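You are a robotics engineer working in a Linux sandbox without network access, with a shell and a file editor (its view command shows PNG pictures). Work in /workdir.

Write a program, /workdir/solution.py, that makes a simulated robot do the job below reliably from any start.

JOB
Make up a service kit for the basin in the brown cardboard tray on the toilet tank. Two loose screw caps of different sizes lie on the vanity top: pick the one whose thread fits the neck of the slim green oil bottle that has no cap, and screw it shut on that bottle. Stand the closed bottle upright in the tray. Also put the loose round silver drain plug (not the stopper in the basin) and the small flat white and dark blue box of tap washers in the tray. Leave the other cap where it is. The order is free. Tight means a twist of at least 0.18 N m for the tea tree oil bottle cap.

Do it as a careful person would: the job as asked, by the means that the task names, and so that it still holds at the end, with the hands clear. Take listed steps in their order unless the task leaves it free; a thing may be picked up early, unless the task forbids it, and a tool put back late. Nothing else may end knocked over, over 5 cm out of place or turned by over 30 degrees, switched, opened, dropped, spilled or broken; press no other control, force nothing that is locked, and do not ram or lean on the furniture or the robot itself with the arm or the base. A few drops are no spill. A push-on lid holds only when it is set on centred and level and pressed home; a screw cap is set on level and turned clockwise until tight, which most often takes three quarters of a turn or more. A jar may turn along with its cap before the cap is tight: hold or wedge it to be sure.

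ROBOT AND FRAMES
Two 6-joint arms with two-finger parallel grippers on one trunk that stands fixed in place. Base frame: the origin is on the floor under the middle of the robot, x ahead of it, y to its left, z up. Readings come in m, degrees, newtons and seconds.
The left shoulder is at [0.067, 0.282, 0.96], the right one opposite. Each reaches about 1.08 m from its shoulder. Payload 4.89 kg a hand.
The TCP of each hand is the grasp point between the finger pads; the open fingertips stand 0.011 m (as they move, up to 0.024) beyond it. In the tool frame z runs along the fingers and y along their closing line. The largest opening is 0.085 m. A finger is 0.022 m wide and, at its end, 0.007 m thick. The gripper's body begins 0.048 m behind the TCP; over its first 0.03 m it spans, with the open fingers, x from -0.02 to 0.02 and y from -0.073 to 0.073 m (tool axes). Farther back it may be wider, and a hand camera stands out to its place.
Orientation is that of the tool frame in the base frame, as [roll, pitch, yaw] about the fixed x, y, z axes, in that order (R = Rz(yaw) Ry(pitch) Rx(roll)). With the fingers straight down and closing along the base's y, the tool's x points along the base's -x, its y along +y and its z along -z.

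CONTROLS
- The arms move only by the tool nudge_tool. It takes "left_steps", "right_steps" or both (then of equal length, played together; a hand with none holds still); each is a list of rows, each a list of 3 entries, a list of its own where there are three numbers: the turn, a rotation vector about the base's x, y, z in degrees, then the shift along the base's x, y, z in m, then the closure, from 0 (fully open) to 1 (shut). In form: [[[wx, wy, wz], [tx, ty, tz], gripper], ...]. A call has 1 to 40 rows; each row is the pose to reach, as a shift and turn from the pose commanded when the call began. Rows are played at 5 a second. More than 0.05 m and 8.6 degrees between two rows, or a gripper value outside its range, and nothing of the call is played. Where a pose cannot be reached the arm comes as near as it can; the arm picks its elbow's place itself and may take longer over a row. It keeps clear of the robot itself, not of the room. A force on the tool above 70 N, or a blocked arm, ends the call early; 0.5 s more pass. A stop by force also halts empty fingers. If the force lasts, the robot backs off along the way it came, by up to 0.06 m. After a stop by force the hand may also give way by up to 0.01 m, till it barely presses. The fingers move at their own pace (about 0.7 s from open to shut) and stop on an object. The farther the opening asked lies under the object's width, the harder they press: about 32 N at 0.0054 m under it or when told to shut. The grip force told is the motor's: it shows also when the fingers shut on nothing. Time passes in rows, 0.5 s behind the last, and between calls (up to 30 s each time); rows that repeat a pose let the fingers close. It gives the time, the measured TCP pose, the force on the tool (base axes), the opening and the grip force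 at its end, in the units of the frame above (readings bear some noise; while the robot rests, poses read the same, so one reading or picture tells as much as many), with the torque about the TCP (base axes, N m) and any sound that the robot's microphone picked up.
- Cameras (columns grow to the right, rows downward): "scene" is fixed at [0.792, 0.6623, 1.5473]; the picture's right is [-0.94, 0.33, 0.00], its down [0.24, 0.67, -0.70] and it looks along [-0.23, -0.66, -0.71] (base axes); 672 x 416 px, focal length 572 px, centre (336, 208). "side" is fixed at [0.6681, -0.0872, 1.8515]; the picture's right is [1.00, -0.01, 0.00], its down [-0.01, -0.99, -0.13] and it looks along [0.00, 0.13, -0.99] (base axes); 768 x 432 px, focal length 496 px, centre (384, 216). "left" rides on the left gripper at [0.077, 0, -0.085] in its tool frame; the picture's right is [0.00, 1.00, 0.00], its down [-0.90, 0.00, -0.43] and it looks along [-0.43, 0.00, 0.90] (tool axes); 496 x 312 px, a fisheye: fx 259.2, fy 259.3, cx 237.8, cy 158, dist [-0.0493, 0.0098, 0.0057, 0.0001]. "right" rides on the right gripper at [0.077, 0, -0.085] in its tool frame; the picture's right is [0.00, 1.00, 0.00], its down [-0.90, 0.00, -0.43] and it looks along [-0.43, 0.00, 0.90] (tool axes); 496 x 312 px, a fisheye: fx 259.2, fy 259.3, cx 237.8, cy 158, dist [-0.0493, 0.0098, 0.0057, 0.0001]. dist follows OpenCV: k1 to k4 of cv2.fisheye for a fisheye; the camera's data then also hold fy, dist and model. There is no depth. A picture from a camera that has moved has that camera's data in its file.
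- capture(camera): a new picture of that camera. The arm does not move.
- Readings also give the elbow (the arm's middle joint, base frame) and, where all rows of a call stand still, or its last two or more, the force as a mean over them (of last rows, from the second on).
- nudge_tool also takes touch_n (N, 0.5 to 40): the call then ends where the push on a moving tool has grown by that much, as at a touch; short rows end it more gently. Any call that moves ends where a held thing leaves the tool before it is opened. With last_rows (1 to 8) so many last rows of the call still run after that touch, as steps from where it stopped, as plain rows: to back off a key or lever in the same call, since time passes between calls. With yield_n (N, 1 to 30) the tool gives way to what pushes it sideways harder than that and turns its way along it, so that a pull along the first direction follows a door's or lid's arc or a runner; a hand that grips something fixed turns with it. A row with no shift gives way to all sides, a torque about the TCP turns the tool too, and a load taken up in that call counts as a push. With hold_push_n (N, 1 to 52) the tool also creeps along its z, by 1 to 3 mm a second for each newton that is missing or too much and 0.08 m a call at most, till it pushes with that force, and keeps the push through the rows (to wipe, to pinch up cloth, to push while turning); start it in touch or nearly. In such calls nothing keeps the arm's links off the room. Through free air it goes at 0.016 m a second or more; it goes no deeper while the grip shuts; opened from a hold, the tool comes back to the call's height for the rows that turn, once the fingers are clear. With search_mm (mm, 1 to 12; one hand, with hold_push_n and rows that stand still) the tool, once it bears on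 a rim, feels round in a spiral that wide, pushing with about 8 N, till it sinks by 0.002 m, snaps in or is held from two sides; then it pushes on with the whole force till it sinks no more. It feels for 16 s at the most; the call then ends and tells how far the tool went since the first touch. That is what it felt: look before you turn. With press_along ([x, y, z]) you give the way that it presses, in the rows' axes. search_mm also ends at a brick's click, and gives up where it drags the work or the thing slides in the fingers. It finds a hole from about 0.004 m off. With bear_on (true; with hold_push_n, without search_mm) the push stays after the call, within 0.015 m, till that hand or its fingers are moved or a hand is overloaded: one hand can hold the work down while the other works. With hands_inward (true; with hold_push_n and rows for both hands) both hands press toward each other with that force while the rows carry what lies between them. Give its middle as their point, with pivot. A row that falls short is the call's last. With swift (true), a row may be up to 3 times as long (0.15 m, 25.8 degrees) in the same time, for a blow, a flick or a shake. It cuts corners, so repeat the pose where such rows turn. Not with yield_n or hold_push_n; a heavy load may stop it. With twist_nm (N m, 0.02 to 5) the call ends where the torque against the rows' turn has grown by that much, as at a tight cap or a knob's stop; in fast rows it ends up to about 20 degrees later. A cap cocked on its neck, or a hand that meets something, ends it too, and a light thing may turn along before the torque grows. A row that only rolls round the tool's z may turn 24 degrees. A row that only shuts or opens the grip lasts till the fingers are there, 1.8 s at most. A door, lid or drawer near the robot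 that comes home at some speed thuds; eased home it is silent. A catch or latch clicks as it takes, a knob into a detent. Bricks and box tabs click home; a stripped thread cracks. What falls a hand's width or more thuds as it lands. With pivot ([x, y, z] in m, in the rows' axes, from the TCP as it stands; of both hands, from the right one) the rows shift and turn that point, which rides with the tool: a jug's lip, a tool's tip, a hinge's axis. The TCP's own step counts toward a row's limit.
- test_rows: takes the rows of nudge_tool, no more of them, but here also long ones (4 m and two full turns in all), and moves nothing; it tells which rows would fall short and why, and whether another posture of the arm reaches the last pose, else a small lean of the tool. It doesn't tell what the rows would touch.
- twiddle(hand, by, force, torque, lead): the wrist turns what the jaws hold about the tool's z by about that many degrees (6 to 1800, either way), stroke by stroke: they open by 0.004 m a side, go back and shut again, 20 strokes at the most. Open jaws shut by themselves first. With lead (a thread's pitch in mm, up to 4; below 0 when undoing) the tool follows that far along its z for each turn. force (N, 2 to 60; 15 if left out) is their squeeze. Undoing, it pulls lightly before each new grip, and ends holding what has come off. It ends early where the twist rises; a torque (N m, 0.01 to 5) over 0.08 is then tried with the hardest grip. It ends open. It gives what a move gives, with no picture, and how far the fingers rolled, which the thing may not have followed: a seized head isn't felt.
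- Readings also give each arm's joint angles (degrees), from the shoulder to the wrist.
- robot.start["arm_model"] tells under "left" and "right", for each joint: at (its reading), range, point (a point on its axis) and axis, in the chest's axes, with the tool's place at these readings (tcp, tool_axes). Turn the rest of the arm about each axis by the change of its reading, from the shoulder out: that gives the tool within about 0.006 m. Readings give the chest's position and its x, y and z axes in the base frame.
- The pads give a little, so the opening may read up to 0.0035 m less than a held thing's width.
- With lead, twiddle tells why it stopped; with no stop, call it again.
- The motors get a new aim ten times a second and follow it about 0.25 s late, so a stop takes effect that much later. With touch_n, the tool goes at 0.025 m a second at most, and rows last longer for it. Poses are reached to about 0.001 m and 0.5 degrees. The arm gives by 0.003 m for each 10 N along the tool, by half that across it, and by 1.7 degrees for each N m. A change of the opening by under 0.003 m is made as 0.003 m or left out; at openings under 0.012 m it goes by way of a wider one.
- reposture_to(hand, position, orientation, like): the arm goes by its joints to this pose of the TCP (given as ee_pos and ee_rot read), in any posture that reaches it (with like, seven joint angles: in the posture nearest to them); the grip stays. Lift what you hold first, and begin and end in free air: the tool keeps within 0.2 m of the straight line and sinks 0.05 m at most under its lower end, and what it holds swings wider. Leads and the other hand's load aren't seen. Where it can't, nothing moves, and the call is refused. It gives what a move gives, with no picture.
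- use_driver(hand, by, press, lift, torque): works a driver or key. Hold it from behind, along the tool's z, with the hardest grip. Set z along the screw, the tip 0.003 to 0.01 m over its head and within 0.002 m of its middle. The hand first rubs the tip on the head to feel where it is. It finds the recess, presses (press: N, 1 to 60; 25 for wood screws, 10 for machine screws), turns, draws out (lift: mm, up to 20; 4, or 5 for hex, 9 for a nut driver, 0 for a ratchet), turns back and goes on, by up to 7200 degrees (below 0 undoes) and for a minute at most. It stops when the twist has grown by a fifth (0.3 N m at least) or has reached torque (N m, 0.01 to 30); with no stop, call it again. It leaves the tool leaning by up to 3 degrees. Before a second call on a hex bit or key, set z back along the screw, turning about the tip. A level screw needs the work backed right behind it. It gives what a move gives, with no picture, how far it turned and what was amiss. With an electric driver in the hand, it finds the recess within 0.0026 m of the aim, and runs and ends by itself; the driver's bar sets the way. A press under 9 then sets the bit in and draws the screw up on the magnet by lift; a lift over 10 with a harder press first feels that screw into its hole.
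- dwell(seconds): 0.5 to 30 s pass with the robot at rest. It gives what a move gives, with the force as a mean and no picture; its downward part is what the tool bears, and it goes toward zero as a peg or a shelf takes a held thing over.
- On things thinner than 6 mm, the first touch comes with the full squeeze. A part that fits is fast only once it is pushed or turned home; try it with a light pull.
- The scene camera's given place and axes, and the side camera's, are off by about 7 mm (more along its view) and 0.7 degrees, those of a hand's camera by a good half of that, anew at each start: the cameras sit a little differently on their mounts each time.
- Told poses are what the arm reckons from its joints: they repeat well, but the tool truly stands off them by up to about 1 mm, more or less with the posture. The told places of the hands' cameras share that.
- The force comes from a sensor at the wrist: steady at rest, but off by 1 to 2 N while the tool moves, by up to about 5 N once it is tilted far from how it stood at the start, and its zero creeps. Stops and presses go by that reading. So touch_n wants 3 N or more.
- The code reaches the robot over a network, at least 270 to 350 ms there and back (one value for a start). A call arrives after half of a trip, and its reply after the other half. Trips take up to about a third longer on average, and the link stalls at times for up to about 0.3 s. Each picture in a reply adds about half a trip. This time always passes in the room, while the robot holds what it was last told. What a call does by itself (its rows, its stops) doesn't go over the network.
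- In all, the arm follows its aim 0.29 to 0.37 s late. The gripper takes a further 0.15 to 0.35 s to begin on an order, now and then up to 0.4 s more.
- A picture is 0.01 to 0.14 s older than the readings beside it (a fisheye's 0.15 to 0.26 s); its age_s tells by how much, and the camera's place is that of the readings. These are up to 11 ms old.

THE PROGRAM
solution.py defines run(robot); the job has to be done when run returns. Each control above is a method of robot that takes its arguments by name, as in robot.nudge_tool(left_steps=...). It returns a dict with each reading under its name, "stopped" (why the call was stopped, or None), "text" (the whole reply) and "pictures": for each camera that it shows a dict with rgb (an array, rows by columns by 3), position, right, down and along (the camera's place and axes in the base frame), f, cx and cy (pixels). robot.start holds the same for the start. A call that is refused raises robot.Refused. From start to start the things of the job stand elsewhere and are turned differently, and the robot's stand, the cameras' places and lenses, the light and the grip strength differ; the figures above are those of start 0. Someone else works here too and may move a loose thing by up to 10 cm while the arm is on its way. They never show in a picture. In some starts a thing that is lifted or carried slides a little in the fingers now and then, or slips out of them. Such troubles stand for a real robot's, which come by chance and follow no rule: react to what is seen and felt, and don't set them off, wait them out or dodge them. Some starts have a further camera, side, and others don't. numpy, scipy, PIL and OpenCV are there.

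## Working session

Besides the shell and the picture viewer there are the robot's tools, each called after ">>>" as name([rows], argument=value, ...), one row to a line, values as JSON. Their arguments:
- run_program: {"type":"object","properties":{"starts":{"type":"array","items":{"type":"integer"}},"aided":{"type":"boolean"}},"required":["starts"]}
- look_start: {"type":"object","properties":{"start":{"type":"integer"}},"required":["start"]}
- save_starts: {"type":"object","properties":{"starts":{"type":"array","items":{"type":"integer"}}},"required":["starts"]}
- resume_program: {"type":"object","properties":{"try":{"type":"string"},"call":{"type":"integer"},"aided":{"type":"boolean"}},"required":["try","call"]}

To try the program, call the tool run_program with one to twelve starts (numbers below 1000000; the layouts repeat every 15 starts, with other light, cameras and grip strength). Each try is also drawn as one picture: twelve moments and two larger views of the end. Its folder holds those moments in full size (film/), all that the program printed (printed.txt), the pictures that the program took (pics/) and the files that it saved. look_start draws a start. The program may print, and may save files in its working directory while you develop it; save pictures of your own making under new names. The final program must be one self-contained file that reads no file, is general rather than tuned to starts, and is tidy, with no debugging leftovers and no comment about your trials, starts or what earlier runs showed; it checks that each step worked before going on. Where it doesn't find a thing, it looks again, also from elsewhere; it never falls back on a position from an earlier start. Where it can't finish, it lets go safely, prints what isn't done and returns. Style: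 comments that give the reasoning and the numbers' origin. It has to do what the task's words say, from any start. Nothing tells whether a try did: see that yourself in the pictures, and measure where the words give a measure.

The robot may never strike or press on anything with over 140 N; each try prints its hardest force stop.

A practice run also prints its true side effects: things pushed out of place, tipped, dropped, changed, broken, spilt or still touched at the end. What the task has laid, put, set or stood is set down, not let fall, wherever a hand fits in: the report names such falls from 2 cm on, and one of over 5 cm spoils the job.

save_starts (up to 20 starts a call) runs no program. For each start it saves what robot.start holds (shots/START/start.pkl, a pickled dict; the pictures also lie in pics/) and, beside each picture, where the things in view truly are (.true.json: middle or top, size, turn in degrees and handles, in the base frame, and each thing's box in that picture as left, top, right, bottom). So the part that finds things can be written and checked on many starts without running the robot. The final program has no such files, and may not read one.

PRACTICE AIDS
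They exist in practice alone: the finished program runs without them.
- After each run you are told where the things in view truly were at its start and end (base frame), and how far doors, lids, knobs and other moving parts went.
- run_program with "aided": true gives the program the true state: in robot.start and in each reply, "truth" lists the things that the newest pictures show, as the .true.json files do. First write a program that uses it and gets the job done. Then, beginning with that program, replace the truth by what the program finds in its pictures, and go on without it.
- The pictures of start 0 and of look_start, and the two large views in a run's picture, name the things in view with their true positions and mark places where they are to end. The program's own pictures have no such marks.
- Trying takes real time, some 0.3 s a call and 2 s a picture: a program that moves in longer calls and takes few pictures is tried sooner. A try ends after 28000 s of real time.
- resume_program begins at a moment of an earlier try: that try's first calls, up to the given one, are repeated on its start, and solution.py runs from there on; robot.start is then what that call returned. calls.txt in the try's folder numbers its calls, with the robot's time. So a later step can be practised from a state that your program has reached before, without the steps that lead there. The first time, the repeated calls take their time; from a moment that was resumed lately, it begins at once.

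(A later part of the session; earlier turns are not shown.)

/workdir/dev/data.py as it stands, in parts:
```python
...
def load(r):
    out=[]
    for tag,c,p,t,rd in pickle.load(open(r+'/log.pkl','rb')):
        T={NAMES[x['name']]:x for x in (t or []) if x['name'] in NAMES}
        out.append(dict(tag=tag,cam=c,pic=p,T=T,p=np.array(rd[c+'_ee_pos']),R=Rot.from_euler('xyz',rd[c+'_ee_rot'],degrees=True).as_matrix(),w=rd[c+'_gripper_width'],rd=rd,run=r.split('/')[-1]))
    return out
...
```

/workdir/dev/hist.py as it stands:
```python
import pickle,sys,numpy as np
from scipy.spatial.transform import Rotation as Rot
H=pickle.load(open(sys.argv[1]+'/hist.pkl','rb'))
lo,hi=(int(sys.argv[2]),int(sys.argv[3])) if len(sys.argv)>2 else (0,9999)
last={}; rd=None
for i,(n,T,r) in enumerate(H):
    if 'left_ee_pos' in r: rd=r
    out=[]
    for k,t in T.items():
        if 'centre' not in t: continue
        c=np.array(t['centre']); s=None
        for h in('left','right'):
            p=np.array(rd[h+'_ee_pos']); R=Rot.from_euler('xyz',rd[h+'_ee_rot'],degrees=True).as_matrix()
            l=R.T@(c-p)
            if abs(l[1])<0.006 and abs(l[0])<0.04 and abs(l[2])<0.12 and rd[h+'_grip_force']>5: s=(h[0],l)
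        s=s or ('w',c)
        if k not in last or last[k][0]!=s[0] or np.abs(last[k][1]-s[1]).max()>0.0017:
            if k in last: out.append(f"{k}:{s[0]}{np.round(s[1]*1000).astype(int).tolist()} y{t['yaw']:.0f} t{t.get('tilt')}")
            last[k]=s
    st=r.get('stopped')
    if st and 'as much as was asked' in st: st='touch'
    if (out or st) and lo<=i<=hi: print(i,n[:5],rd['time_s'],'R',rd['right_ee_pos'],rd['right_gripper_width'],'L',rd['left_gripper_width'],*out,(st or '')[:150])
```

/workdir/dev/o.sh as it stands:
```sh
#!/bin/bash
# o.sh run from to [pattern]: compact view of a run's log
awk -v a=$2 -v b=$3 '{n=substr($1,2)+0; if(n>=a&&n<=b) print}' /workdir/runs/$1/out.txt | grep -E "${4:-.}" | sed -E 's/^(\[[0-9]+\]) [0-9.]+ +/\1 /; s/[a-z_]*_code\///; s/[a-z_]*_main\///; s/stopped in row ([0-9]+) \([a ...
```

>>> run_program(starts=[4,7,13], aided=true)

```text
start 4: the program ran to its end; ended at 288 s after 130 calls; force stops 0; side effects: tea tree oil bottle was dropped, not set down; picture: runs/017_start4/film.png
truly, at the start (base frame, m): tea tree oil bottle middle [0.508, 0.13, 0.794], turned -90.0 degrees; plug middle [0.636, 0.107, 0.793], turned -164.0 degrees; bulb tray top [0.875, -0.25, 0.723], turned -90.0 degrees; tap washer box middle [0.765, 0.13, 0.792], turned -90.0 degrees; mouthwash bottle cap middle [0.46, 0.19, 0.79], turned -90.0 degrees; nail remover bottle cap middle [0.856, 0.131, 0.906], turned -90.0 degrees; soap dispenser pump middle [0.919, 0.308, 0.925], slid to -0.0 (shut 0.0, open 0.014); body mist can cap middle [0.926, 0.205, 1.011], turned -110.0 degrees; body mist can button middle [0.926, 0.205, 1.011], slid to -0.0 (shut 0.0, open 0.003); face wash tube middle [0.863, 0.192, 0.869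], turned -98.0 degrees; serum bottle cap middle [0.887, 0.128, 0.947], turned -90.0 degrees; body mist can cap middle [0.928, 0.162, 1.006], turned -110.0 degrees; body mist can button middle [0.928, 0.162, 1.009], slid to -0.0 (shut 0.0, open 0.003); tea tree oil bottle cap middle [0.48, 0.1, 0.79], turned -90.0 degrees; basin cold tap middle [0.882, 0.422, 0.847], turned to 0.0 degrees (shut 0.0, open 80.0); nail remover bottle middle [0.856, 0.131, 0.847], turned -90.0 degrees
truly, at the end (base frame, m): tea tree oil bottle middle [0.426, -0.338, 0.426], turned 145.0 degrees; plug middle [0.877, -0.338, 0.737], turned 170.0 degrees; bulb tray top [0.875, -0.25, 0.723], turned -90.0 degrees; tap washer box middle [0.765, 0.13, 0.792], turned -90.0 degrees; mouthwash bottle cap middle [0.46, 0.19, 0.79], turned -90.0 degrees; tea tree oil bottle cap middle [0.48, 0.1, 0.79], turned -90.0 degrees; basin stopper middle [0.675, 0.49, 0.66], slid to 0.0 (shut 0.0, open 0.01); argan oil bottle cap middle [0.866, 0.042, 0.941], turned -90.0 degrees; basin cold tap middle [0.882, 0.422, 0.847], turned to 0.0 degrees (shut 0.0, open 80.0); toiletry caddy middle [0.615, 0.834, 0.852], turned -93.0 degrees; right tip-out tray middle [0.457, 0.289, 0.649], turned to -0.0 degrees (shut 0.0, open 42.0); basin hot tap middle [0.882, 0.558, 0.847], turned to 0.0 degrees (shut 0.0, open 80.0); pop-up drain rod middle [0.908, 0.49, 0.864], slid to -0.0 (shut 0.0, open 0.03)
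truly, parts that move: soap dispenser pump slides from 0 (shut) to 14 (open) mm: -0 at the start, -0 to -0 on the way, -0 at the end; body mist can button slides from 0 (shut) to 3 (open) mm: -0 at the start, -0 to -0 on the way, -0 at the end; basin cold tap turns from 0 (shut) to 80 (open) degrees: 0 at the start, 0 to 0 on the way, 0 at the end; right tip-out tray turns from 0 (shut) to 42 (open) degrees: -0 at the start, -0 to -0 on the way, -0 at the end; flush lever turns from 0 (shut) to 35 (open) degrees: -0 at the start, -0 to -0 on the way, -0 at the end; basin stopper slides from 0 (shut) to 10 (open) mm: 0 at the start, 0 to 0 on the way, 0 at the end; basin hot tap turns from 0 (shut) to 80 (open) degrees: 0 at the start, 0 to 0 on the way, 0 at the end; pop-up drain rod slides from 0 (shut) to 30 (open) mm: -0 at the start, -0 to -0 on the way, -0 at the end
[34] Setback: there is no room for the right hand.
[38] Setback: there is no room for the right hand.
[42] Setback: there is no room for the right hand.
[46] Setback: there is no room for the right hand.
[50] Setback: there is no room for the right hand.
[54] Setback: there is no room for the right hand.
[58] Setback: there is no room for the right hand.
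[72] Setback: the bottle slipped out.
[81] Setback: the bottle is not to be seen.
[90] Setback: the bottle is not to be seen.
[99] Setback: the bottle is not to be seen.
[108] Setback: the bottle is not to be seen.
[117] Setback: the bottle is not to be seen.
[126] Setback: the bottle is not to be seen.
[130] Not done: the cap is not tight on the bottle.
[130] The plug is in the tray.
[130] Not done: the closed bottle is not in the tray.
[130] Not done: the box is not in the tray.

start 7: the program ran to its end; ended at 296 s after 147 calls; force stops 0; side effects: none; picture: runs/017_start7/film.png
truly, at the start (base frame, m): tea tree oil bottle middle [0.508, 0.18, 0.794], turned -90.0 degrees; plug middle [0.577, 0.253, 0.793], turned -75.0 degrees; bulb tray top [0.875, -0.2, 0.723], turned -90.0 degrees; tap washer box middle [0.765, 0.18, 0.792], turned -90.0 degrees; mouthwash bottle cap middle [0.46, 0.24, 0.79], turned -90.0 degrees; tea tree oil bottle cap middle [0.48, 0.15, 0.79], turned -90.0 degrees; nail remover bottle cap middle [0.856, 0.181, 0.906], turned -90.0 degrees; face wash tube middle [0.863, 0.242, 0.869], turned -98.0 degrees; soap dispenser pump middle [0.919, 0.358, 0.925], slid to -0.0 (shut 0.0, open 0.014); serum bottle cap middle [0.887, 0.178, 0.947], turned -90.0 degrees; nail remover bottle middle [0.856, 0.181, 0.847], turned -90.0 degrees; body mist can cap middle [0.926, 0.255, 1.011], turned -110.0 degrees; basin cold tap middle [0.882, 0.472, 0.847], turned to 0.0 degrees (shut 0.0, open 80.0); body mist can middle [0.926, 0.255, 0.893], turned -110.0 degrees; serum bottle middle [0.887, 0.178, 0.87], turned -90.0 degrees; body mist can button middle [0.928, 0.212, 1.009], slid to -0.0 (shut 0.0, open 0.003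)
truly, at the end (base frame, m): tea tree oil bottle middle [0.857, -0.206, 0.796], turned 69.0 degrees; plug middle [0.876, -0.289, 0.737], turned -108.0 degrees; bulb tray top [0.875, -0.2, 0.723], turned -90.0 degrees; tap washer box middle [0.876, -0.124, 0.736], turned -90.0 degrees; mouthwash bottle cap middle [0.46, 0.24, 0.79], turned -90.0 degrees; tea tree oil bottle cap middle [0.857, -0.206, 0.864], turned -119.0 degrees; eye wash bottle cap middle [0.605, 0.836, 0.961], turned -90.0 degrees; lotion bottle cap middle [0.543, 0.854, 0.965], turned 125.0 degrees; toothbrush middle [0.465, 0.837, 0.874], turned -166.0 degrees; hair oil bottle cap middle [0.588, 0.869, 0.963], turned -90.0 degrees; right tip-out tray middle [0.457, 0.339, 0.649], turned to -0.0 degrees (shut 0.0, open 42.0); eye wash bottle middle [0.605, 0.836, 0.875], turned -90.0 degrees; lotion bottle middle [0.543, 0.854, 0.877], turned 125.0 degrees; basin cold tap middle [0.882, 0.472, 0.847], turned to 0.0 degrees (shut 0.0, open 80.0); basin stopper middle [0.675, 0.54, 0.66], slid to 0.0 (shut 0.0, open 0.01); deodorant stick cap middle [0.493, 0.892, 0.939], turned -40.0 degrees
truly, parts that move: soap dispenser pump slides from 0 (shut) to 14 (open) mm: -0 at the start, -0 to -0 on the way, -0 at the end; basin cold tap turns from 0 (shut) to 80 (open) degrees: 0 at the start, 0 to 0 on the way, 0 at the end; body mist can button slides from 0 (shut) to 3 (open) mm: -0 at the start, -0 to -0 on the way, -0 at the end; right tip-out tray turns from 0 (shut) to 42 (open) degrees: -0 at the start, -0 to -0 on the way, -0 at the end; basin stopper slides from 0 (shut) to 10 (open) mm: 0 at the start, 0 to 0 on the way, 0 at the end; flush lever turns from 0 (shut) to 35 (open) degrees: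 -0 at the start, -0 to -0 on the way, -0 at the end; face wash tube flip lid turns from 0 (shut) to 150 (open) degrees: -0 at the start, -0 to -0 on the way, -0 at the end
[22] Setback: the plug was not taken: it has moved.
[147] The plug is in the tray.
[147] The closed bottle is in the tray.
[147] The box is in the tray.

start 13: the program ran to its end; ended at 299 s after 150 calls; force stops 0; side effects: none; picture: runs/017_start13/film.png
truly, at the start (base frame, m): tea tree oil bottle middle [0.508, 0.18, 0.794], turned -90.0 degrees; plug middle [0.639, 0.16, 0.793], turned -63.0 degrees; bulb tray top [0.875, -0.2, 0.723], turned -90.0 degrees; tap washer box middle [0.748, 0.227, 0.792], turned -65.0 degrees; mouthwash bottle cap middle [0.46, 0.24, 0.79], turned -90.0 degrees; tea tree oil bottle cap middle [0.48, 0.15, 0.79], turned -90.0 degrees; nail remover bottle cap middle [0.856, 0.181, 0.906], turned -90.0 degrees; serum bottle cap middle [0.887, 0.178, 0.947], turned -90.0 degrees; bulb tray middle [0.875, -0.2, 0.737], turned -90.0 degrees; body mist can cap middle [0.926, 0.255, 1.011], turned -110.0 degrees; body mist can button middle [0.926, 0.255, 1.011], slid to -0.0 (shut 0.0, open 0.003); argan oil bottle cap middle [0.866, 0.092, 0.941], turned -90.0 degrees; body mist can cap middle [0.928, 0.212, 1.006], turned -110.0 degrees; body mist can button middle [0.928, 0.212, 1.009], slid to -0.0 (shut 0.0, open 0.003); face wash tube middle [0.863, 0.242, 0.869], turned -98.0 degrees; nail remover bottle middle [0.856, 0.181, 0.847], turned -90.0 degrees
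truly, at the end (base frame, m): tea tree oil bottle middle [0.857, -0.205, 0.796], turned 14.0 degrees; plug middle [0.876, -0.288, 0.737], turned -100.0 degrees; bulb tray top [0.875, -0.2, 0.723], turned -90.0 degrees; tap washer box middle [0.876, -0.121, 0.736], turned -90.0 degrees; mouthwash bottle cap middle [0.46, 0.24, 0.79], turned -90.0 degrees; tea tree oil bottle cap middle [0.857, -0.205, 0.864], turned -118.0 degrees; right tip-out tray middle [0.457, 0.339, 0.649], turned to -0.0 degrees (shut 0.0, open 42.0); basin cold tap middle [0.882, 0.472, 0.847], turned to 0.0 degrees (shut 0.0, open 80.0); basin stopper middle [0.675, 0.54, 0.66], slid to 0.0 (shut 0.0, open 0.01)
truly, parts that move: body mist can button slides from 0 (shut) to 3 (open) mm: -0 at the start, -0 to -0 on the way, -0 at the end; right tip-out tray turns from 0 (shut) to 42 (open) degrees: -0 at the start, -0 to -0 on the way, -0 at the end; basin cold tap turns from 0 (shut) to 80 (open) degrees: 0 at the start, 0 to 0 on the way, 0 at the end; basin stopper slides from 0 (shut) to 10 (open) mm: 0 at the start, 0 to 0 on the way, 0 at the end; flush lever turns from 0 (shut) to 35 (open) degrees: -0 at the start, -0 to -0 on the way, -0 at the end
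[65] Setback: the bottle slipped out.
[150] The plug is in the tray.
[150] The closed bottle is in the tray.
[150] The box is in the tray.
```

```bash
cd /workdir && W=190 dev/o.sh 017_start4 1 36 | grep -v "spot .*None"; echo ...; W=190 dev/o.sh 017_start4 58 76; python dev/hist.py runs/017_start4 | tail -8
```

```text
[1] r  n1  p[0.5201,-0.1998,1.0503] r[-180.0,0.1,-180.0] w0.0851 F[-0.1,0.0,-0.2] Tz-0.02 j10.4 
[2] l calibrate n6  p[0.4695,0.2505,1.0496] r[-180.0,0.0,-154.8] w0.0405 F[-0.3,0.1,-0.4] Tz0.02 j30.1 
[3] pic#0 left calibrate
[4] l calibrate/set_jaws n1  p[0.4699,0.2505,1.0497] r[179.9,-0.1,-154.8] w0.0851 F[0.2,0.1,-0.3] Tz0.01 j30.0 
[5] l  n8  p[0.5005,0.4699,1.0503] r[-179.5,0.1,179.8] w0.0851 F[-0.4,-0.2,-0.3] Tz-0.02 j-24.5 
[6] r calibrate n16  p[0.4694,0.2494,1.0498] r[-179.8,-0.3,-155.0] w0.0405 F[-0.2,0.1,-0.4] Tz-0.01 j23.7 
[7] pic#1 right calibrate
[8] r calibrate/set_jaws n1  p[0.4695,0.2493,1.0495] r[-179.9,-0.3,-155.0] w0.0851 F[-0.2,0.0,-0.1] Tz-0.01 j23.7 
[9] r  n4  p[0.4702,0.1508,1.05] r[179.7,0.1,179.8] w0.0851 F[0.1,0.2,-0.1] Tz-0.01 j43.5 
[10] pic#2 right 
[10] spot vanity: vanity [0.4032,0.0504,0.78] -0 q[0.85,1.0]
[11] r travel n20  p[0.7423,-0.2513,0.9797] r[-179.8,0.0,179.9] w0.0851 F[0.0,0.0,-0.2] Tz-0.02 j3.0 
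[12] pic#3 right 
[12] spot tray: tray [0.8783,-0.2497,0.723] -0 q[0.91,0.81] err[3.3,0.3]
[13] r find n19  p[0.523,0.1105,1.0206] r[-180.0,0.1,-169.6] w0.0851 F[0.0,-0.3,0.1] Tz-0.02 j27.5 
[14] pic#4 right find
[14] spot lying bottle: lying bottle [0.509,0.1314,0.78] 180 q[0.84,1.0] err[1.0,1.4]
[14] spot box: box [0.7688,0.1296,0.78] -1 q[0.99,1.0] err[3.8,-0.4]
[14] spot plug: plug [0.6371,0.1075,0.78] -1 q[0.8,1.0] err[1.1,0.5]
[14] spot wide cap: wide cap [0.4602,0.1917,0.78] -0 q[1.0,1.0] err[0.2,1.7]
[14] spot cap: cap [0.4805,0.1013,0.78] -0 q[1.0,1.0] err[0.5,1.3]
[15] r take/set_jaws n1  p[0.5234,0.1101,1.0209] r[179.9,0.1,-169.6] w0.0396 F[0.1,-0.2,-0.2] Tz-0.02 j27.5 
[17] r take/approach n8  p[0.6368,0.1075,0.8617] r[-179.8,0.1,-147.4] w0.0396 F[-0.1,0.1,0.1] Tz-0.01 j0.1 
[18] pic#5 right take
[18] spot plug: plug [0.636,0.1075,0.78] -0 q[0.84,0.99] err[0.0,0.5]
[19] r take n1  p[0.6364,0.1075,0.8525] r[-180.0,-0.3,-147.5] w0.0396 F[0.1,-0.1,0.0] Tz0.0 j0.1 
[20] r take/feel n8 ['touch_n'] p[0.6359,0.1075,0.8173] r[-179.9,-0.3,-147.5] w0.0396 F[0.3,-0.1,0.1] Tz0.01 j0.1 
[21] pic#6 right take
[21] refine plug d[0.1,-0.1] yaw0.5 q[0.75,0.69] err[0.1,0.4]
[22] r take/set_jaws n1  p[0.6359,0.1076,0.8174] r[-179.9,-0.3,-147.4] w0.0209 F[0.3,0.4,0.2] Tz0.01 j0.1 
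[23] r lift n5  p[0.6357,0.1075,0.8622] r[-179.9,-0.3,-147.5] w0.0209 F[-0.2,0.0,-0.9] Tz-0.03 j0.1 
[25] r put/approach n21  p[0.8783,-0.3382,0.8053] r[179.6,0.1,179.8] w0.0209 F[-0.3,-0.1,-0.5] Tz-0.01 j-3.6 
[26] pic#7 right put
[26] spot tray: tray [0.8751,-0.2494,0.723] -0 q[0.63,0.83] err[0.1,0.6]
[27] r put/feel n20 ['touch_n'] p[0.8777,-0.3379,0.761] r[179.7,0.2,179.9] w0.0209 F[-0.1,0.0,0.2] Tz0.0 j-3.6 STOP11 touch
[28] r put/release/set_jaws n1  p[0.8777,-0.3379,0.761] r[179.7,0.2,179.9] w0.04 F[0.0,0.0,0.1] Tz-0.01 j-3.6 
[29] r put/release n4  p[0.8776,-0.338,0.8065] r[179.7,0.2,179.9] w0.04 F[-0.1,0.1,0.0] Tz0.0 j-3.6 
[30] pic#8 right put
[30] spot plug: plug [0.8782,-0.3373,0.723] -1 q[0.84,1.0] err[1.2,0.7]
[31] r find n24  p[0.6449,-0.0432,1.0197] r[-179.8,0.3,-172.5] w0.0851 F[0.2,-0.1,0.0] Tz-0.01 j14.3 
[32] r find n8  p[0.523,0.1093,1.0195] r[179.9,0.0,-169.8] w0.0851 F[0.3,-0.2,0.0] Tz-0.01 j27.6 
[33] pic#9 right find
[33] spot lying bottle: lying bottle [0.5083,0.1312,0.78] 180 q[0.86,1.0] err[0.3,1.2]
[33] spot box: box [0.7681,0.1296,0.78] -1 q[0.99,1.0] err[3.1,-0.4]
[33] spot wide cap: wide cap [0.4598,0.1922,0.78] -0 q[1.0,1.0] err[-0.2,2.2]
[33] spot cap: cap [0.4803,0.1012,0.78] 0 q[1.0,1.0] err[0.3,1.2]
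[34] r take/set_jaws n1  p[0.5235,0.1092,1.0195] r[179.8,0.0,-169.7] w0.0772 F[0.3,-0.2,-0.1] Tz-0.01 j27.5 
[34] PRINT Setback: there is no room for the right hand.
[35] r let_go/rest/travel n14  p[0.5197,-0.2001,1.0502] r[179.9,0.1,179.8] w0.0772 F[0.1,0.3,0.3] Tz0.0 j10.5 
[36] r find n13  p[0.5234,0.1099,1.0202] r[-179.7,-0.3,-170.1] w0.0851 F[0.2,-0.1,0.0] Tz-0.03 j28.0 
...
[58] r take/set_jaws n1  p[0.5231,0.1099,1.0196] r[-179.5,0.1,-170.0] w0.0772 F[-0.1,-0.1,0.0] Tz0.01 j28.0 
[58] PRINT Setback: there is no room for the right hand.
[59] r let_go/rest/travel n14  p[0.5205,-0.1999,1.0505] r[179.5,0.2,-179.8] w0.0772 F[0.1,0.5,-0.1] Tz0.02 j9.9 
[60] l hold_bottle/find n15  p[0.5229,0.1101,1.02] r[179.7,-0.1,-170.3] w0.0851 F[-0.5,0.1,0.8] Tz0.01 j29.7 
[61] pic#16 left hold_bottle/find
[61] spot lying bottle: lying bottle [0.5062,0.1301,0.78] -180 q[0.85,1.0] err[-1.8,0.1]
[61] spot box: box [0.7633,0.131,0.78] 0 q[1.0,1.0] err[-1.7,1.0]
[61] spot wide cap: wide cap [0.4572,0.1901,0.78] -0 q[1.0,1.0] err[-2.8,0.1]
[61] spot cap: cap [0.4785,0.0999,0.78] -0 q[1.0,1.0] err[-1.5,-0.1]
[62] l hold_bottle/take/set_jaws n1  p[0.5229,0.11,1.0201] r[179.8,-0.1,-169.8] w0.0464 F[-0.3,0.4,0.4] Tz0.02 j30.1 
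[64] l hold_bottle/take/approach n7  p[0.5081,0.1308,0.8515] r[179.9,9.8,180.0] w0.0464 F[0.5,-0.6,1.0] Tz0.03 j19.6 
[65] pic#17 left hold_bottle/take
[65] spot lying bottle: lying bottle [0.5085,0.1303,0.78] -180 q[0.83,1.0] err[0.5,0.3]
[66] l hold_bottle/take n1  p[0.5113,0.1301,0.8432] r[-179.6,10.3,-179.8] w0.0464 F[0.2,0.0,1.0] Tz0.0 j19.6 
[67] l hold_bottle/take/feel n8 ['touch_n'] p[0.5189,0.13,0.8079] r[-179.6,10.3,-179.8] w0.0464 F[-0.2,-0.5,0.6] Tz0.02 j19.3 
[68] pic#18 left hold_bottle/take
[68] refine lying bottle d[-1.0,-0.4] yaw-179.9 q[0.64,1.0] err[-0.5,-0.0]
[69] l hold_bottle/take/set_jaws n1  p[0.5188,0.13,0.8077] r[-179.6,10.4,-179.9] w0.0275 F[0.0,0.2,1.3] Tz0.0 j19.3 
[70] l hold_bottle/lift n5  p[0.5184,0.1302,0.8531] r[-179.6,10.4,-179.8] w0.0275 F[1.1,0.1,-0.4] Tz-0.01 j19.3 
[72] l hold_bottle/put/approach n23  p[0.5731,0.1403,0.9126] r[-155.4,-68.2,-130.6] w0.0 F[-2.5,-0.7,1.7] Tz0.39 j30.5 STOP21 the held thing left the tool
[72] PRINT Setback: the bottle slipped out.
[73] l let_go/rest/travel n20  p[0.4994,0.47,1.05] r[-179.8,-0.2,-179.8] w0.0 F[-0.4,-0.3,0.1] Tz0.02 j-23.9 
[74] l hold_bottle/find n15  p[0.5241,0.1101,1.0195] r[179.9,0.1,-170.2] w0.0851 F[0.1,0.1,0.5] Tz0.0 j29.7 
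[75] pic#19 left hold_bottle/find
[75] spot lying bottle: None
[75] spot box: box [0.7632,0.1312,0.78] 0 q[1.0,1.0] err[-1.8,1.2]
[75] spot wide cap: wide cap [0.4569,0.1905,0.78] -0 q[1.0,1.0] err[-3.1,0.5]
[75] spot cap: cap [0.4784,0.0999,0.78] -0 q[1.0,1.0] err[-1.6,-0.1]
[76] l hold_bottle/find n6  p[0.6441,0.1093,0.98] r[-179.8,0.1,180.0] w0.0851 F[-0.1,-0.3,-0.1] Tz0.02 j16.3 
22 nudge 40.7 R [0.6359, 0.1076, 0.8174] 0.0209 L 0.0851 plug:r[0, -1, 23] y-164 t0 
27 nudge 51.9 R [0.8777, -0.3379, 0.761] 0.0209 L 0.0851 touch
28 nudge 53.4 R [0.8777, -0.3379, 0.761] 0.04 L 0.0851 plug:w[877, -338, 737] y170 t0 
69 nudge 151.0 R [0.5205, -0.1994, 1.0504] 0.0772 L 0.0275 bot:l[13, 0, 12] y-90 t90 
72 nudge 158.8 R [0.5205, -0.1995, 1.0504] 0.0772 L 0.0 bot:w[463, -257, 476] y-37 t130 stopped in row 21 (left hand): the held thing left the tool; the commanded pose is now the measured one
73 nudge 163.8 R [0.5205, -0.1994, 1.0504] 0.0772 L 0.0 bot:w[426, -338, 426] y145 t90 
```

```bash
cd /workdir && W=190 dev/o.sh 017_start13 52 150 | grep -v "spot .*None\|pic#"; python dev/hist.py runs/017_start13 | tail -22
```

```text
[52] l hold_bottle/find n13  p[0.5225,0.1589,1.0197] r[179.7,-0.1,-170.1] w0.0853 F[0.5,0.6,0.0] Tz0.0 j24.8 
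[53] spot lying bottle: lying bottle [0.5089,0.1791,0.78] 180 q[0.85,1.0] err[0.9,-0.9]
[53] spot wide cap: wide cap [0.4609,0.2393,0.78] -0 q[1.0,1.0] err[0.9,-0.7]
[53] spot cap: cap [0.4809,0.1492,0.78] 0 q[1.0,1.0] err[0.9,-0.8]
[54] l hold_bottle/take/set_jaws n1  p[0.5225,0.1592,1.0199] r[179.8,-0.1,-170.1] w0.046 F[-0.2,0.9,0.0] Tz0.01 j24.7 
[56] l hold_bottle/take/approach n7  p[0.5103,0.1793,0.852] r[-179.8,10.2,-179.9] w0.046 F[0.2,0.4,0.4] Tz0.01 j13.9 
[57] spot lying bottle: lying bottle [0.5646,0.1915,0.78] -174 q[0.75,1.0] err[4.6,-0.5]
[59] l hold_bottle/take/approach n2  p[0.5548,0.1902,0.8516] r[-180.0,9.6,-174.5] w0.046 F[0.4,0.3,0.1] Tz-0.01 j17.3 
[60] spot lying bottle: lying bottle [0.5633,0.1917,0.78] -174 q[0.84,1.0] err[3.3,-0.3]
[61] l hold_bottle/take n1  p[0.5542,0.1914,0.8434] r[-179.8,10.2,-173.9] w0.046 F[0.3,0.2,0.1] Tz0.01 j17.7 
[62] l hold_bottle/take/feel n8 ['touch_n'] p[0.561,0.1908,0.807] r[-179.8,10.2,-173.9] w0.046 F[0.0,0.3,0.2] Tz0.01 j17.6 
[63] refine lying bottle d[0.7,-0.1] yaw-174.3 q[0.78,1.0] err[4.0,-0.4]
[64] l hold_bottle/take/set_jaws n1  p[0.5609,0.1908,0.8069] r[-179.8,10.2,-173.9] w0.0275 F[0.0,0.2,0.6] Tz0.01 j17.6 
[65] l hold_bottle/lift n5  p[0.561,0.1909,0.8521] r[-179.8,10.2,-173.9] w0.0 F[0.2,0.4,0.1] Tz-0.02 j17.6 STOP5 the held thing left the tool
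[65] PRINT Setback: the bottle slipped out.
[66] l let_go/rest/travel n20  p[0.4995,0.4699,1.0498] r[-179.8,0.0,-179.9] w0.0 F[0.3,0.3,0.2] Tz0.01 j-24.1 
[67] l hold_bottle/find n13  p[0.5227,0.1591,1.02] r[179.8,-0.3,-170.3] w0.0853 F[0.3,0.6,-0.2] Tz0.0 j24.5 
[68] spot lying bottle: lying bottle [0.576,0.1917,0.78] -172 q[0.8,1.0] err[2.0,-0.3]
[68] spot wide cap: wide cap [0.4606,0.2393,0.78] -0 q[1.0,1.0] err[0.6,-0.7]
[68] spot cap: cap [0.4808,0.149,0.78] 0 q[1.0,1.0] err[0.8,-1.0]
[69] l hold_bottle/take/set_jaws n1  p[0.5227,0.1591,1.02] r[179.9,-0.3,-170.3] w0.0464 F[0.0,0.6,0.2] Tz0.0 j24.5 
[71] l hold_bottle/take/approach n8  p[0.5658,0.1907,0.8521] r[-179.8,10.2,-172.0] w0.0464 F[0.0,0.2,0.4] Tz0.01 j19.6 
[72] spot lying bottle: lying bottle [0.5775,0.192,0.78] -172 q[0.79,1.0] err[3.5,-0.0]
[73] l hold_bottle/take n1  p[0.569,0.1905,0.843] r[179.5,10.0,-172.6] w0.0464 F[0.0,0.4,0.1] Tz-0.01 j19.2 
[74] l hold_bottle/take/feel n8 ['touch_n'] p[0.5755,0.191,0.8074] r[179.6,10.0,-172.5] w0.0464 F[-0.1,0.1,0.6] Tz0.01 j19.1 
[75] refine lying bottle d[0.4,-0.2] yaw-172.4 q[0.77,1.0] err[3.8,-0.2]
[76] l hold_bottle/take/set_jaws n1  p[0.5758,0.1918,0.8073] r[179.7,10.0,-172.5] w0.0269 F[0.2,0.2,0.3] Tz0.0 j19.0 
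[77] l hold_bottle/lift n5  p[0.5753,0.1921,0.8521] r[179.7,10.0,-172.5] w0.0269 F[0.3,0.3,-0.7] Tz-0.02 j19.0 
[79] l hold_bottle/put/approach n21  p[0.5688,0.2314,0.9256] r[179.8,-80.0,-114.6] w0.0269 F[2.1,-0.7,-0.1] Tz-0.26 j11.7 
[80] held bottle q0.66 mid[0.1,-0.0,11.6] was[-0.0,-0.0,14.1] swing1.5 true mid[3.6,0.5,12.3] tilt0
[81] l hold_bottle/put n1  p[0.5669,0.2297,0.9253] r[179.4,-78.4,-114.3] w0.0269 F[1.9,0.1,0.3] Tz-0.19 j13.5 
[82] l hold_bottle/put/feel n25 ['touch_n'] p[0.5663,0.2293,0.8518] r[179.6,-78.5,-114.4] w0.0269 F[2.1,-0.6,2.1] Tz-0.22 j13.5 STOP18 touch
[83] l ld_bottle/put/release/set_jaws n1  p[0.5663,0.2293,0.8518] r[179.5,-78.5,-114.3] w0.0456 F[1.9,-0.6,0.9] Tz-0.22 j13.5 
[84] l hold_bottle/put/release n4  p[0.585,0.2694,0.861] r[179.5,-78.4,-114.7] w0.0456 F[2.0,-0.5,0.8] Tz-0.23 j12.1 
[85] spot lying bottle: bottle [0.5619,0.2203,0.78] 1 q[0.78,1.0] err[0.9,0.3]
[87] l hold_bottle/take/approach n1  p[0.5852,0.2706,0.8614] r[-179.9,-79.9,-114.8] w0.0456 F[2.4,-0.4,0.5] Tz-0.27 j10.5 
[88] spot lying bottle: bottle [0.5618,0.2205,0.78] 2 q[0.78,1.0] err[0.8,0.5]
[89] l hold_bottle/take n1  p[0.5819,0.2618,0.8606] r[-180.0,-79.9,-115.3] w0.0456 F[2.4,-0.6,0.6] Tz-0.29 j10.6 
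[90] l hold_bottle/take/feel n8 ['touch_n'] p[0.5657,0.2306,0.8538] r[-179.8,-79.9,-115.4] w0.0456 F[2.7,-0.4,0.7] Tz-0.31 j11.6 
[91] refine bottle d[0.2,-0.4] yaw1.8 q[0.66,1.0] err[0.9,0.1]
[92] l hold_bottle/take/set_jaws n1  p[0.5656,0.2306,0.8538] r[179.9,-79.9,-115.1] w0.0269 F[2.7,-0.3,0.8] Tz-0.31 j11.6 
[93] r take/set_jaws n1  p[0.5208,-0.2001,1.0495] r[-179.9,0.1,-179.8] w0.0397 F[-0.1,0.0,0.1] Tz0.0 j10.1 
[95] r take/approach n17  p[0.48,0.1496,0.853] r[-179.8,0.0,-137.4] w0.0397 F[-0.4,-0.5,0.5] Tz0.02 j0.2 
[96] spot cap: cap [0.4804,0.1501,0.78] 0 q[1.0,1.0] err[0.4,0.1]
[97] r take n1  p[0.4801,0.1501,0.8439] r[179.7,-0.1,-136.9] w0.0397 F[-0.3,-0.1,1.1] Tz0.02 j-0.5 
[98] r take/feel n8 ['touch_n'] p[0.4801,0.1505,0.8081] r[179.7,-0.1,-136.9] w0.0397 F[-0.7,-0.5,0.8] Tz0.04 j-0.5 
[99] refine cap d[0.1,-0.0] yaw-0.5 q[1.0,1.0] err[0.5,0.1]
[100] r take/set_jaws n1  p[0.4801,0.1506,0.8082] r[179.7,-0.1,-136.9] w0.0199 F[-0.4,-0.2,0.9] Tz0.04 j-0.5 
[101] r lift n5  p[0.48,0.1503,0.8528] r[179.7,-0.1,-136.9] w0.0199 F[-0.7,-0.4,-0.4] Tz0.02 j-0.5 
[102] r seat_cap/travel n22  p[0.5721,0.1762,0.9733] r[180.0,0.1,12.2] w0.0199 F[-1.1,-0.4,0.1] Tz0.02 j-152.7 
[103] held cap q0.80 mid[-0.1,0.0,18.1] was[0.0,0.0,18.0] swing-0.0 true mid[-0.1,0.2,18.3] tilt0
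[103] refine bottle d[-2.9,-0.1] yaw2.6 q[0.55,0.46] err[-1.2,0.4]
[104] r seat_cap n4  p[0.5587,0.2206,0.965] r[-179.7,-0.1,12.7] w0.0199 F[-0.8,-0.5,0.2] Tz0.0 j-150.1 
[105] r seat_cap n1  p[0.5587,0.2207,0.9609] r[179.9,0.2,12.7] w0.0199 F[-0.6,-0.2,0.6] Tz0.02 j-150.1 
[106] r seat_cap/feel n5 ['touch_n'] p[0.5597,0.2199,0.9417] r[179.8,0.1,12.7] w0.0199 F[0.4,0.5,1.2] Tz0.03 j-150.2 STOP5 touch
[107] r seat_cap n2 ['hold_push_n','search_mm'] p[0.5573,0.2241,0.9415] r[179.2,-0.2,10.6] w0.0195 F[3.6,-10.7,9.5] Tz0.03 j-147.5 
[110] twist 0.017
[111] r screw_cap/roll_to n36 ['hold_push_n','twist_nm'] p[0.5569,0.2246,0.9386] r[179.5,0.4,106.6] w0.0195 F[0.0,-0.9,1.3] Tz-0.17 j116.5 STOP35 the torque grew by the amount asked
[114] twist -0.160
[115] r screw_cap/roll_to n1  p[0.557,0.2245,0.9385] r[179.6,0.3,104.7] w0.0195 F[-0.3,-0.2,0.4] Tz0.22 j118.3 
[118] twist 0.220
[119] r screw_cap/roll_to n1  p[0.5571,0.2245,0.9385] r[179.6,0.2,101.2] w0.0195 F[-0.5,-0.7,0.0] Tz0.24 j121.8 
[122] twist 0.233
[123] r screw_cap/roll_to n1  p[0.5571,0.2245,0.9385] r[179.5,0.2,98.4] w0.0195 F[-0.3,-0.4,0.1] Tz0.29 j124.6 
[126] twist 0.270
[127] r screw_cap/roll_to n1  p[0.5572,0.2245,0.9384] r[179.5,0.2,95.2] w0.0195 F[-0.1,-0.8,0.2] Tz0.35 j127.8 
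[130] twist 0.327
[131] l release/set_jaws n1  p[0.564,0.2333,0.8538] r[-174.6,-80.5,-121.2] w0.0456 F[2.0,-0.7,0.6] Tz-0.23 j9.8 
[132] l release n4  p[0.5834,0.2735,0.8611] r[-174.5,-80.5,-121.3] w0.0456 F[2.2,-0.8,0.1] Tz-0.27 j8.7 
[133] r lift n5  p[0.5568,0.2242,0.9832] r[179.6,0.2,95.2] w0.0195 F[-0.3,0.0,-1.0] Tz0.01 j127.8 
[135] r put/approach n22  p[0.8565,-0.2078,0.9271] r[179.5,0.6,179.8] w0.0195 F[-0.8,-0.6,-0.4] Tz0.02 j5.6 
[136] spot tray: tray [0.8745,-0.1997,0.723] 0 q[0.92,0.9] err[-0.5,0.3]
[136] held closed bottle q0.70 mid[0.2,-0.7,82.9] was[0.3,-0.7,85.9] swing-1.5 true mid[-1.6,0.1,86.1] tilt2
[137] r put n1  p[0.8581,-0.2074,0.9266] r[179.3,-1.5,-179.7] w0.0195 F[-1.3,-0.1,-1.0] Tz0.0 j5.0 
[138] r put/feel n20 ['touch_n'] p[0.8586,-0.2074,0.8821] r[179.3,-1.5,-179.7] w0.0195 F[-0.6,-0.2,0.9] Tz0.0 j5.0 STOP12 touch
[139] r put/feel n2 ['touch_n'] p[0.8584,-0.208,0.8822] r[179.2,-1.4,-179.7] w0.0195 F[-0.4,0.1,1.5] Tz0.01 j4.9 STOP2 touch
[140] r put/release/set_jaws n1  p[0.8584,-0.2079,0.8822] r[179.2,-1.4,-179.7] w0.0441 F[-0.7,-0.2,0.5] Tz0.0 j4.9 
[141] r put/release n4  p[0.859,-0.2084,0.9267] r[179.2,-1.4,-179.7] w0.0441 F[-0.2,-0.5,-0.6] Tz0.0 j4.9 
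[142] spot lying closed bottle: closed bottle [0.8572,-0.2057,0.723] 1 q[0.74,1.0] err[0.2,-0.7]
[143] l find/rest/travel n21  p[0.5,0.4696,1.0499] r[-179.8,-0.2,-179.8] w0.0456 F[-0.3,0.2,0.2] Tz0.01 j-23.9 
[144] r find n6  p[0.7616,-0.1997,0.973] r[-179.6,-0.1,179.8] w0.0853 F[-0.2,-0.3,-0.2] Tz0.01 j7.3 
[145] spot lying closed bottle: closed bottle [0.8569,-0.2054,0.723] 0 q[0.83,1.0] err[-0.1,-0.4]
[145] spot box: box [0.8759,-0.1212,0.723] -0 q[0.77,1.0] err[-0.1,-0.2]
[145] spot plug: plug [0.8751,-0.288,0.723] -0 q[0.78,1.0] err[-0.9,-0.0]
[146] r find n1  p[0.7605,-0.1992,0.973] r[179.9,-0.1,179.8] w0.0853 F[-0.2,-0.4,0.2] Tz0.01 j7.1 
[147] spot lying closed bottle: closed bottle [0.8569,-0.2053,0.723] -0 q[0.82,1.0] err[-0.1,-0.3]
[147] spot box: box [0.8759,-0.1217,0.723] -0 q[0.77,1.0] err[-0.1,-0.7]
[147] spot plug: plug [0.8751,-0.288,0.723] 0 q[0.75,1.0] err[-0.9,0.0]
[148] r find n1  p[0.7616,-0.1995,0.9731] r[179.9,-0.1,-179.7] w0.0853 F[-0.6,-0.4,0.2] Tz0.0 j6.6 
[149] spot lying closed bottle: closed bottle [0.8573,-0.2052,0.723] 0 q[0.82,1.0] err[0.3,-0.2]
[149] spot box: box [0.8762,-0.1213,0.723] -0 q[0.94,1.0] err[0.2,-0.3]
[149] spot plug: plug [0.8753,-0.2878,0.723] 0 q[0.75,1.0] err[-0.7,0.2]
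[150] r let_go/rest/travel n13  p[0.5196,-0.2005,1.0498] r[179.9,0.3,179.8] w0.0853 F[-0.6,-0.2,0.1] Tz0.02 j10.4 
[150] PRINT The plug is in the tray.
[150] PRINT The closed bottle is in the tray.
[150] PRINT The box is in the tray.
[150] cpu 10
27 nudge 54.9 R [0.876, -0.2877, 0.7604] 0.0204 L 0.0853 touch
28 nudge 56.5 R [0.8759, -0.2877, 0.7603] 0.0399 L 0.0853 plug:w[876, -288, 737] y-100 t0 
41 nudge 82.9 R [0.7444, 0.2331, 0.8069] 0.0651 L 0.0853 box:r[-10, 0, 11] y-65 t0 
46 nudge 93.8 R [0.8752, -0.1141, 0.7503] 0.0651 L 0.0853 touch
47 nudge 95.4 R [0.8752, -0.114, 0.7504] 0.0777 L 0.0853 box:w[876, -121, 736] y-90 t0 
56 nudge 114.6 R [0.5209, -0.2001, 1.0495] 0.0777 L 0.046 bot:w[554, 191, 794] y-85 t90 
57 captu 114.6 R [0.5209, -0.2001, 1.0495] 0.0777 L 0.046 bot:w[560, 192, 794] y-84 t90 
64 nudge 124.3 R [0.5208, -0.2001, 1.0495] 0.0777 L 0.0275 bot:l[3, 1, 13] y-84 t90 
65 nudge 126.3 R [0.5209, -0.2001, 1.0495] 0.0777 L 0.0 bot:l[-3, 0, 59] y-82 t90 stopped in row 5 (left hand): the held thing left the tool; the commanded pose is now the measured one
66 nudge 131.3 R [0.5209, -0.2, 1.0495] 0.0777 L 0.0 bot:w[574, 192, 794] y-82 t90 
76 nudge 148.8 R [0.5209, -0.2001, 1.0495] 0.0777 L 0.0269 bot:l[4, 0, 13] y-82 t90 
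82 nudge 163.1 R [0.5209, -0.2001, 1.0495] 0.0777 L 0.0269 touch
83 nudge 164.7 R [0.5208, -0.2001, 1.0495] 0.0777 L 0.0456 bot:w[561, 221, 853] y-70 t1 
92 nudge 176.6 R [0.5208, -0.2001, 1.0495] 0.0777 L 0.0269 bot:l[1, 1, 12] y-71 t0 
100 nudge 190.5 R [0.4801, 0.1506, 0.8082] 0.0199 L 0.0269 cap:r[0, 0, 18] y-90 t0 
104 nudge 200.4 R [0.5587, 0.2206, 0.965] 0.0199 L 0.0269 bot:r[1, 1, 112] y-71 t0 
105 nudge 201.6 R [0.5587, 0.2207, 0.9609] 0.0199 L 0.0269 bot:r[1, 1, 108] y-71 t0 
106 nudge 203.8 R [0.5597, 0.2199, 0.9417] 0.0199 L 0.0269 bot:r[0, 0, 89] y-71 t0 touch
111 nudge 233.3 R [0.5569, 0.2246, 0.9386] 0.0195 L 0.0273 bot:r[-1, 0, 86] y-70 t2 stopped in row 35 (right hand): the torque grew by the amount asked; the commanded pose is now the measured one
138 nudge 275.7 R [0.8586, -0.2074, 0.8821] 0.0195 L 0.0456 touch
139 nudge 277.4 R [0.8584, -0.208, 0.8822] 0.0195 L 0.0456 touch
140 nudge 279.2 R [0.8584, -0.2079, 0.8822] 0.0441 L 0.0456 bot:w[857, -205, 796] y14 t0 cap:w[857, -205, 864] y-118 t0 
```

```bash
cd /workdir && ls runs/017_start4/film; sed -n 68,75p runs/017_start4/calls.txt; python - <<'EOF'
import pickle
H=pickle.load(open('runs/017_start4/hist.pkl','rb'))
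for k in (69,70,72,73):
    n,cur,lite=H[k]; print(k,n,cur.get('bot')); print('   ',lite['text'][:900] if k==72 else '')
EOF
for r in 007_start4 006_start10 007_start7 007_start13; do echo $r; python dev/hist.py runs/$r | grep -E "bot:|left the tool" | cut -c1-150; done
```

```text
00_0s.png
01_22s.png
02_41s.png
03_62s.png
04_82s.png
05_103s.png
06_117s.png
07_142s.png
08_173s.png
09_207s.png
10_245s.png
11_288s.png
68 149.1 s capture
69 151.0 s nudge_tool
70 152.9 s nudge_tool
71 153.9 s test_rows
72 158.8 s nudge_tool
73 163.8 s nudge_tool
74 168.7 s nudge_tool
75 169.0 s capture
69 nudge_tool {'name': 'tea tree oil bottle', 'centre': [0.508, 0.13, 0.794], 'size': [0.028, 0.028, 0.145], 'yaw': -90.0, 'tilt': 90, 'foot_top_z': [0.78, 0.808]}
    
70 nudge_tool {'name': 'tea tree oil bottle', 'centre': [0.507, 0.13, 0.839], 'size': [0.028, 0.028, 0.145], 'yaw': -90.0, 'tilt': 90, 'foot_top_z': [0.825, 0.853]}
    
72 nudge_tool {'name': 'tea tree oil bottle', 'centre': [0.463, -0.257, 0.476], 'size': [0.028, 0.028, 0.145], 'yaw': -37.0, 'tilt': 130, 'foot_top_z': [0.415, 0.536]}
    time_s: 158.8
left_ee_pos: [0.5731, 0.1403, 0.9126]
left_ee_rot: [-155.4, -68.2, -130.6]
left_wrist_force: [-2.5, -0.7, 1.7]
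left_wrist_torque: [0.16, -0.2, 0.39]
left_gripper_width: 0.0
left_grip_force: 27.0
left_joint angles: [-7.6, 28.3, 0.0, 104.9, 86.9, 29.2, 30.5]
left_elbow: [0.2601, 0.4401, 1.3339]
right_ee_pos: [0.5205, -0.1995, 1.0504]
right_ee_rot: [179.6, 0.2, -179.8]
right_wrist_force: [-0.1, 0.2, -0.2]
right_wrist_torque: [-0.03, -0.01, 0.0]
right_gripper_width: 0.0772
right_grip_force: 0.1
right_joint angles: [10.2, 1.4, 0.0, 102.3, 103.9, 89.7, 10.0]
right_elbow: [0.0689, -0.4108, 1.385]
left joints allow a turn about the tool's z of: [200.0, -140.0]
chest position: [0.0, 0.0001, 0.9601]
chest axes: [[1.0, 0.0, 0.0001], [0.0, 1.0, 0.0001], [-0.0001, -0.0001, 1.0]]
heard: thud
stopped in row 21 (left hand): the held thing left the tool; the commanded pose is now the measur
73 nudge_tool {'name': 'tea tree oil bottle', 'centre': [0.426, -0.338, 0.426], 'size': [0.028, 0.028, 0.145], 'yaw': 145.0, 'tilt': 90, 'foot_top_z': [0.409, 0.444]}
    
007_start4
20 nudge 31.1 R [0.6361, 0.1071, 0.8602] 0.0 L 0.0851 plug:r[0, 0, 67] y-160 t0 stopped in row 3 (right hand): the held thing left the tool; the comma
48 nudge 72.5 R [0.7305, 0.13, 0.8607] 0.0596 L 0.0851 box:w[752, 130, 792] y-89 t0 stopped in row 4 (right hand): the held thing left the tool; the c
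75 nudge 110.8 R [0.6001, -0.1, 0.9998] 0.0851 L 0.0451 bot:w[564, 136, 794] y-89 t90 
76 captu 110.8 R [0.6001, -0.1, 0.9998] 0.0851 L 0.0451 bot:w[607, 140, 794] y-88 t90 
78 nudge 118.6 R [0.6001, -0.1, 0.9998] 0.0851 L 0.0275 bot:l[4, 0, 12] y-88 t90 
95 nudge 143.5 R [0.5797, 0.1593, 0.9926] 0.0196 L 0.0275 bot:r[0, 1, 113] y-48 t0 
101 nudge 149.9 R [0.581, 0.1586, 0.9876] 0.0196 L 0.0275 bot:r[-1, 0, 108] y-48 t0 
102 nudge 151.9 R [0.5808, 0.1583, 0.9782] 0.0196 L 0.0275 bot:r[-1, -1, 99] y-48 t0 touch
104 nudge 170.9 R [0.5858, 0.1607, 0.9651] 0.0196 L 0.0273 bot:r[-1, 2, 88] y-42 t2 
106 nudge 179.2 R [0.5852, 0.1605, 0.9632] 0.0196 L 0.0273 bot:r[-1, -1, 85] y-41 t2 stopped in row 35 (right hand): the torque grew by the amount ask
122 nudge 200.5 R [0.8757, -0.2577, 0.8817] 0.0499 L 0.07 bot:w[878, -260, 796] y53 t0 cap:w[878, -260, 864] y-180 t0 
006_start10
20 nudge 27.6 R [0.6608, 0.2574, 0.8598] 0.0 L 0.0851 plug:r[0, 0, 67] y-161 t0 stopped in row 3 (right hand): the held thing left the tool; the comma
67 nudge 96.2 R [0.6, -0.0997, 1.0003] 0.0851 L 0.0275 bot:l[4, 0, 11] y-90 t90 
69 nudge 98.3 R [0.6001, -0.0998, 1.0002] 0.0851 L 0.0 bot:l[1, -5, 80] y-90 t90 stopped in row 5 (left hand): the held thing left the tool; the comma
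70 nudge 100.1 R [0.6001, -0.0997, 1.0002] 0.0851 L 0.0851 bot:w[512, 225, 794] y-90 t90 
77 nudge 109.0 R [0.6, -0.0997, 1.0003] 0.0851 L 0.0275 bot:l[4, 0, 10] y-90 t90 
94 nudge 133.6 R [0.5799, 0.2611, 0.9879] 0.0195 L 0.0275 bot:r[-1, 0, 108] y-20 t0 cap:r[0, 0, 15] y-115 t0 
101 nudge 142.1 R [0.5804, 0.2618, 0.9763] 0.0195 L 0.0275 bot:r[0, 1, 96] y-20 t0 touch
103 nudge 147.2 R [0.5804, 0.2612, 0.9624] 0.0195 L 0.0275 bot:r[0, 0, 83] y-20 t0 
120 nudge 176.7 R [0.8754, -0.1575, 0.8794] 0.0499 L 0.0707 bot:w[876, -158, 796] y112 t0 cap:w[876, -158, 864] y-180 t0 
007_start7
58 nudge 98.9 R [0.6008, -0.1001, 1.0005] 0.0847 L 0.0276 bot:l[5, 1, 11] y-90 t90 
61 nudge 105.4 R [0.6009, -0.1, 1.0005] 0.0847 L 0.0268 bot:l[-32, -1, 3] y-42 t5 
75 nudge 126.3 R [0.5834, 0.2158, 0.9654] 0.0173 L 0.0268 bot:r[0, 1, 112] y-41 t3 
81 nudge 133.2 R [0.585, 0.2153, 0.9607] 0.0167 L 0.0268 bot:r[-2, 0, 108] y-41 t2 
82 nudge 135.6 R [0.5858, 0.2157, 0.9468] 0.0167 L 0.0268 bot:r[-2, 0, 94] y-41 t2 touch
84 nudge 153.8 R [0.5818, 0.2198, 0.9471] 0.0167 L 0.0264 bot:r[2, 3, 94] y-40 t2 
86 nudge 163.1 R [0.5818, 0.2191, 0.9475] 0.0167 L 0.0264 bot:r[-2, 3, 94] y-40 t2 
87 nudge 166.7 R [0.5812, 0.2191, 0.9457] 0.03 L 0.0264 bot:l[-29, 0, 3] y-40 t2 
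90 nudge 174.4 R [0.5819, 0.2182, 0.9463] 0.0144 L 0.0264 bot:r[2, 1, 92] y-40 t1 
105 nudge 197.1 R [0.8747, -0.2078, 0.8871] 0.0141 L 0.0699 bot:r[3, 0, 89] y170 t0 touch
107 nudge 199.4 R [0.8749, -0.2078, 0.8876] 0.05 L 0.0699 bot:w[872, -208, 796] y170 t0 
007_start13
58 nudge 94.6 R [0.6004, -0.0994, 0.9995] 0.0853 L 0.0275 bot:l[4, 1, 11] y-90 t90 
75 nudge 121.2 R [0.5792, 0.2111, 0.9915] 0.0195 L 0.0275 bot:r[-1, 0, 113] y-25 t0 
81 nudge 127.9 R [0.5826, 0.2105, 0.9862] 0.0195 L 0.0275 bot:r[-2, 0, 107] y-25 t0 
82 nudge 129.9 R [0.5826, 0.2102, 0.9784] 0.0195 L 0.0275 bot:r[-3, 0, 100] y-25 t0 touch
84 nudge 134.3 R [0.5819, 0.21, 0.9648] 0.0195 L 0.0279 bot:r[-1, -1, 89] y-25 t1 stopped in row 2 (right hand): it sank and bears again, or is held f
86 nudge 142.8 R [0.5814, 0.2102, 0.9609] 0.0195 L 0.0275 bot:r[1, 0, 86] y-24 t1 stopped in row 36 (right hand): the torque grew by the amount asked;
102 nudge 166.2 R [0.8754, -0.2081, 0.8817] 0.05 L 0.0699 bot:w[874, -208, 796] y74 t0 cap:w[874, -208, 864] y180 t0 
```

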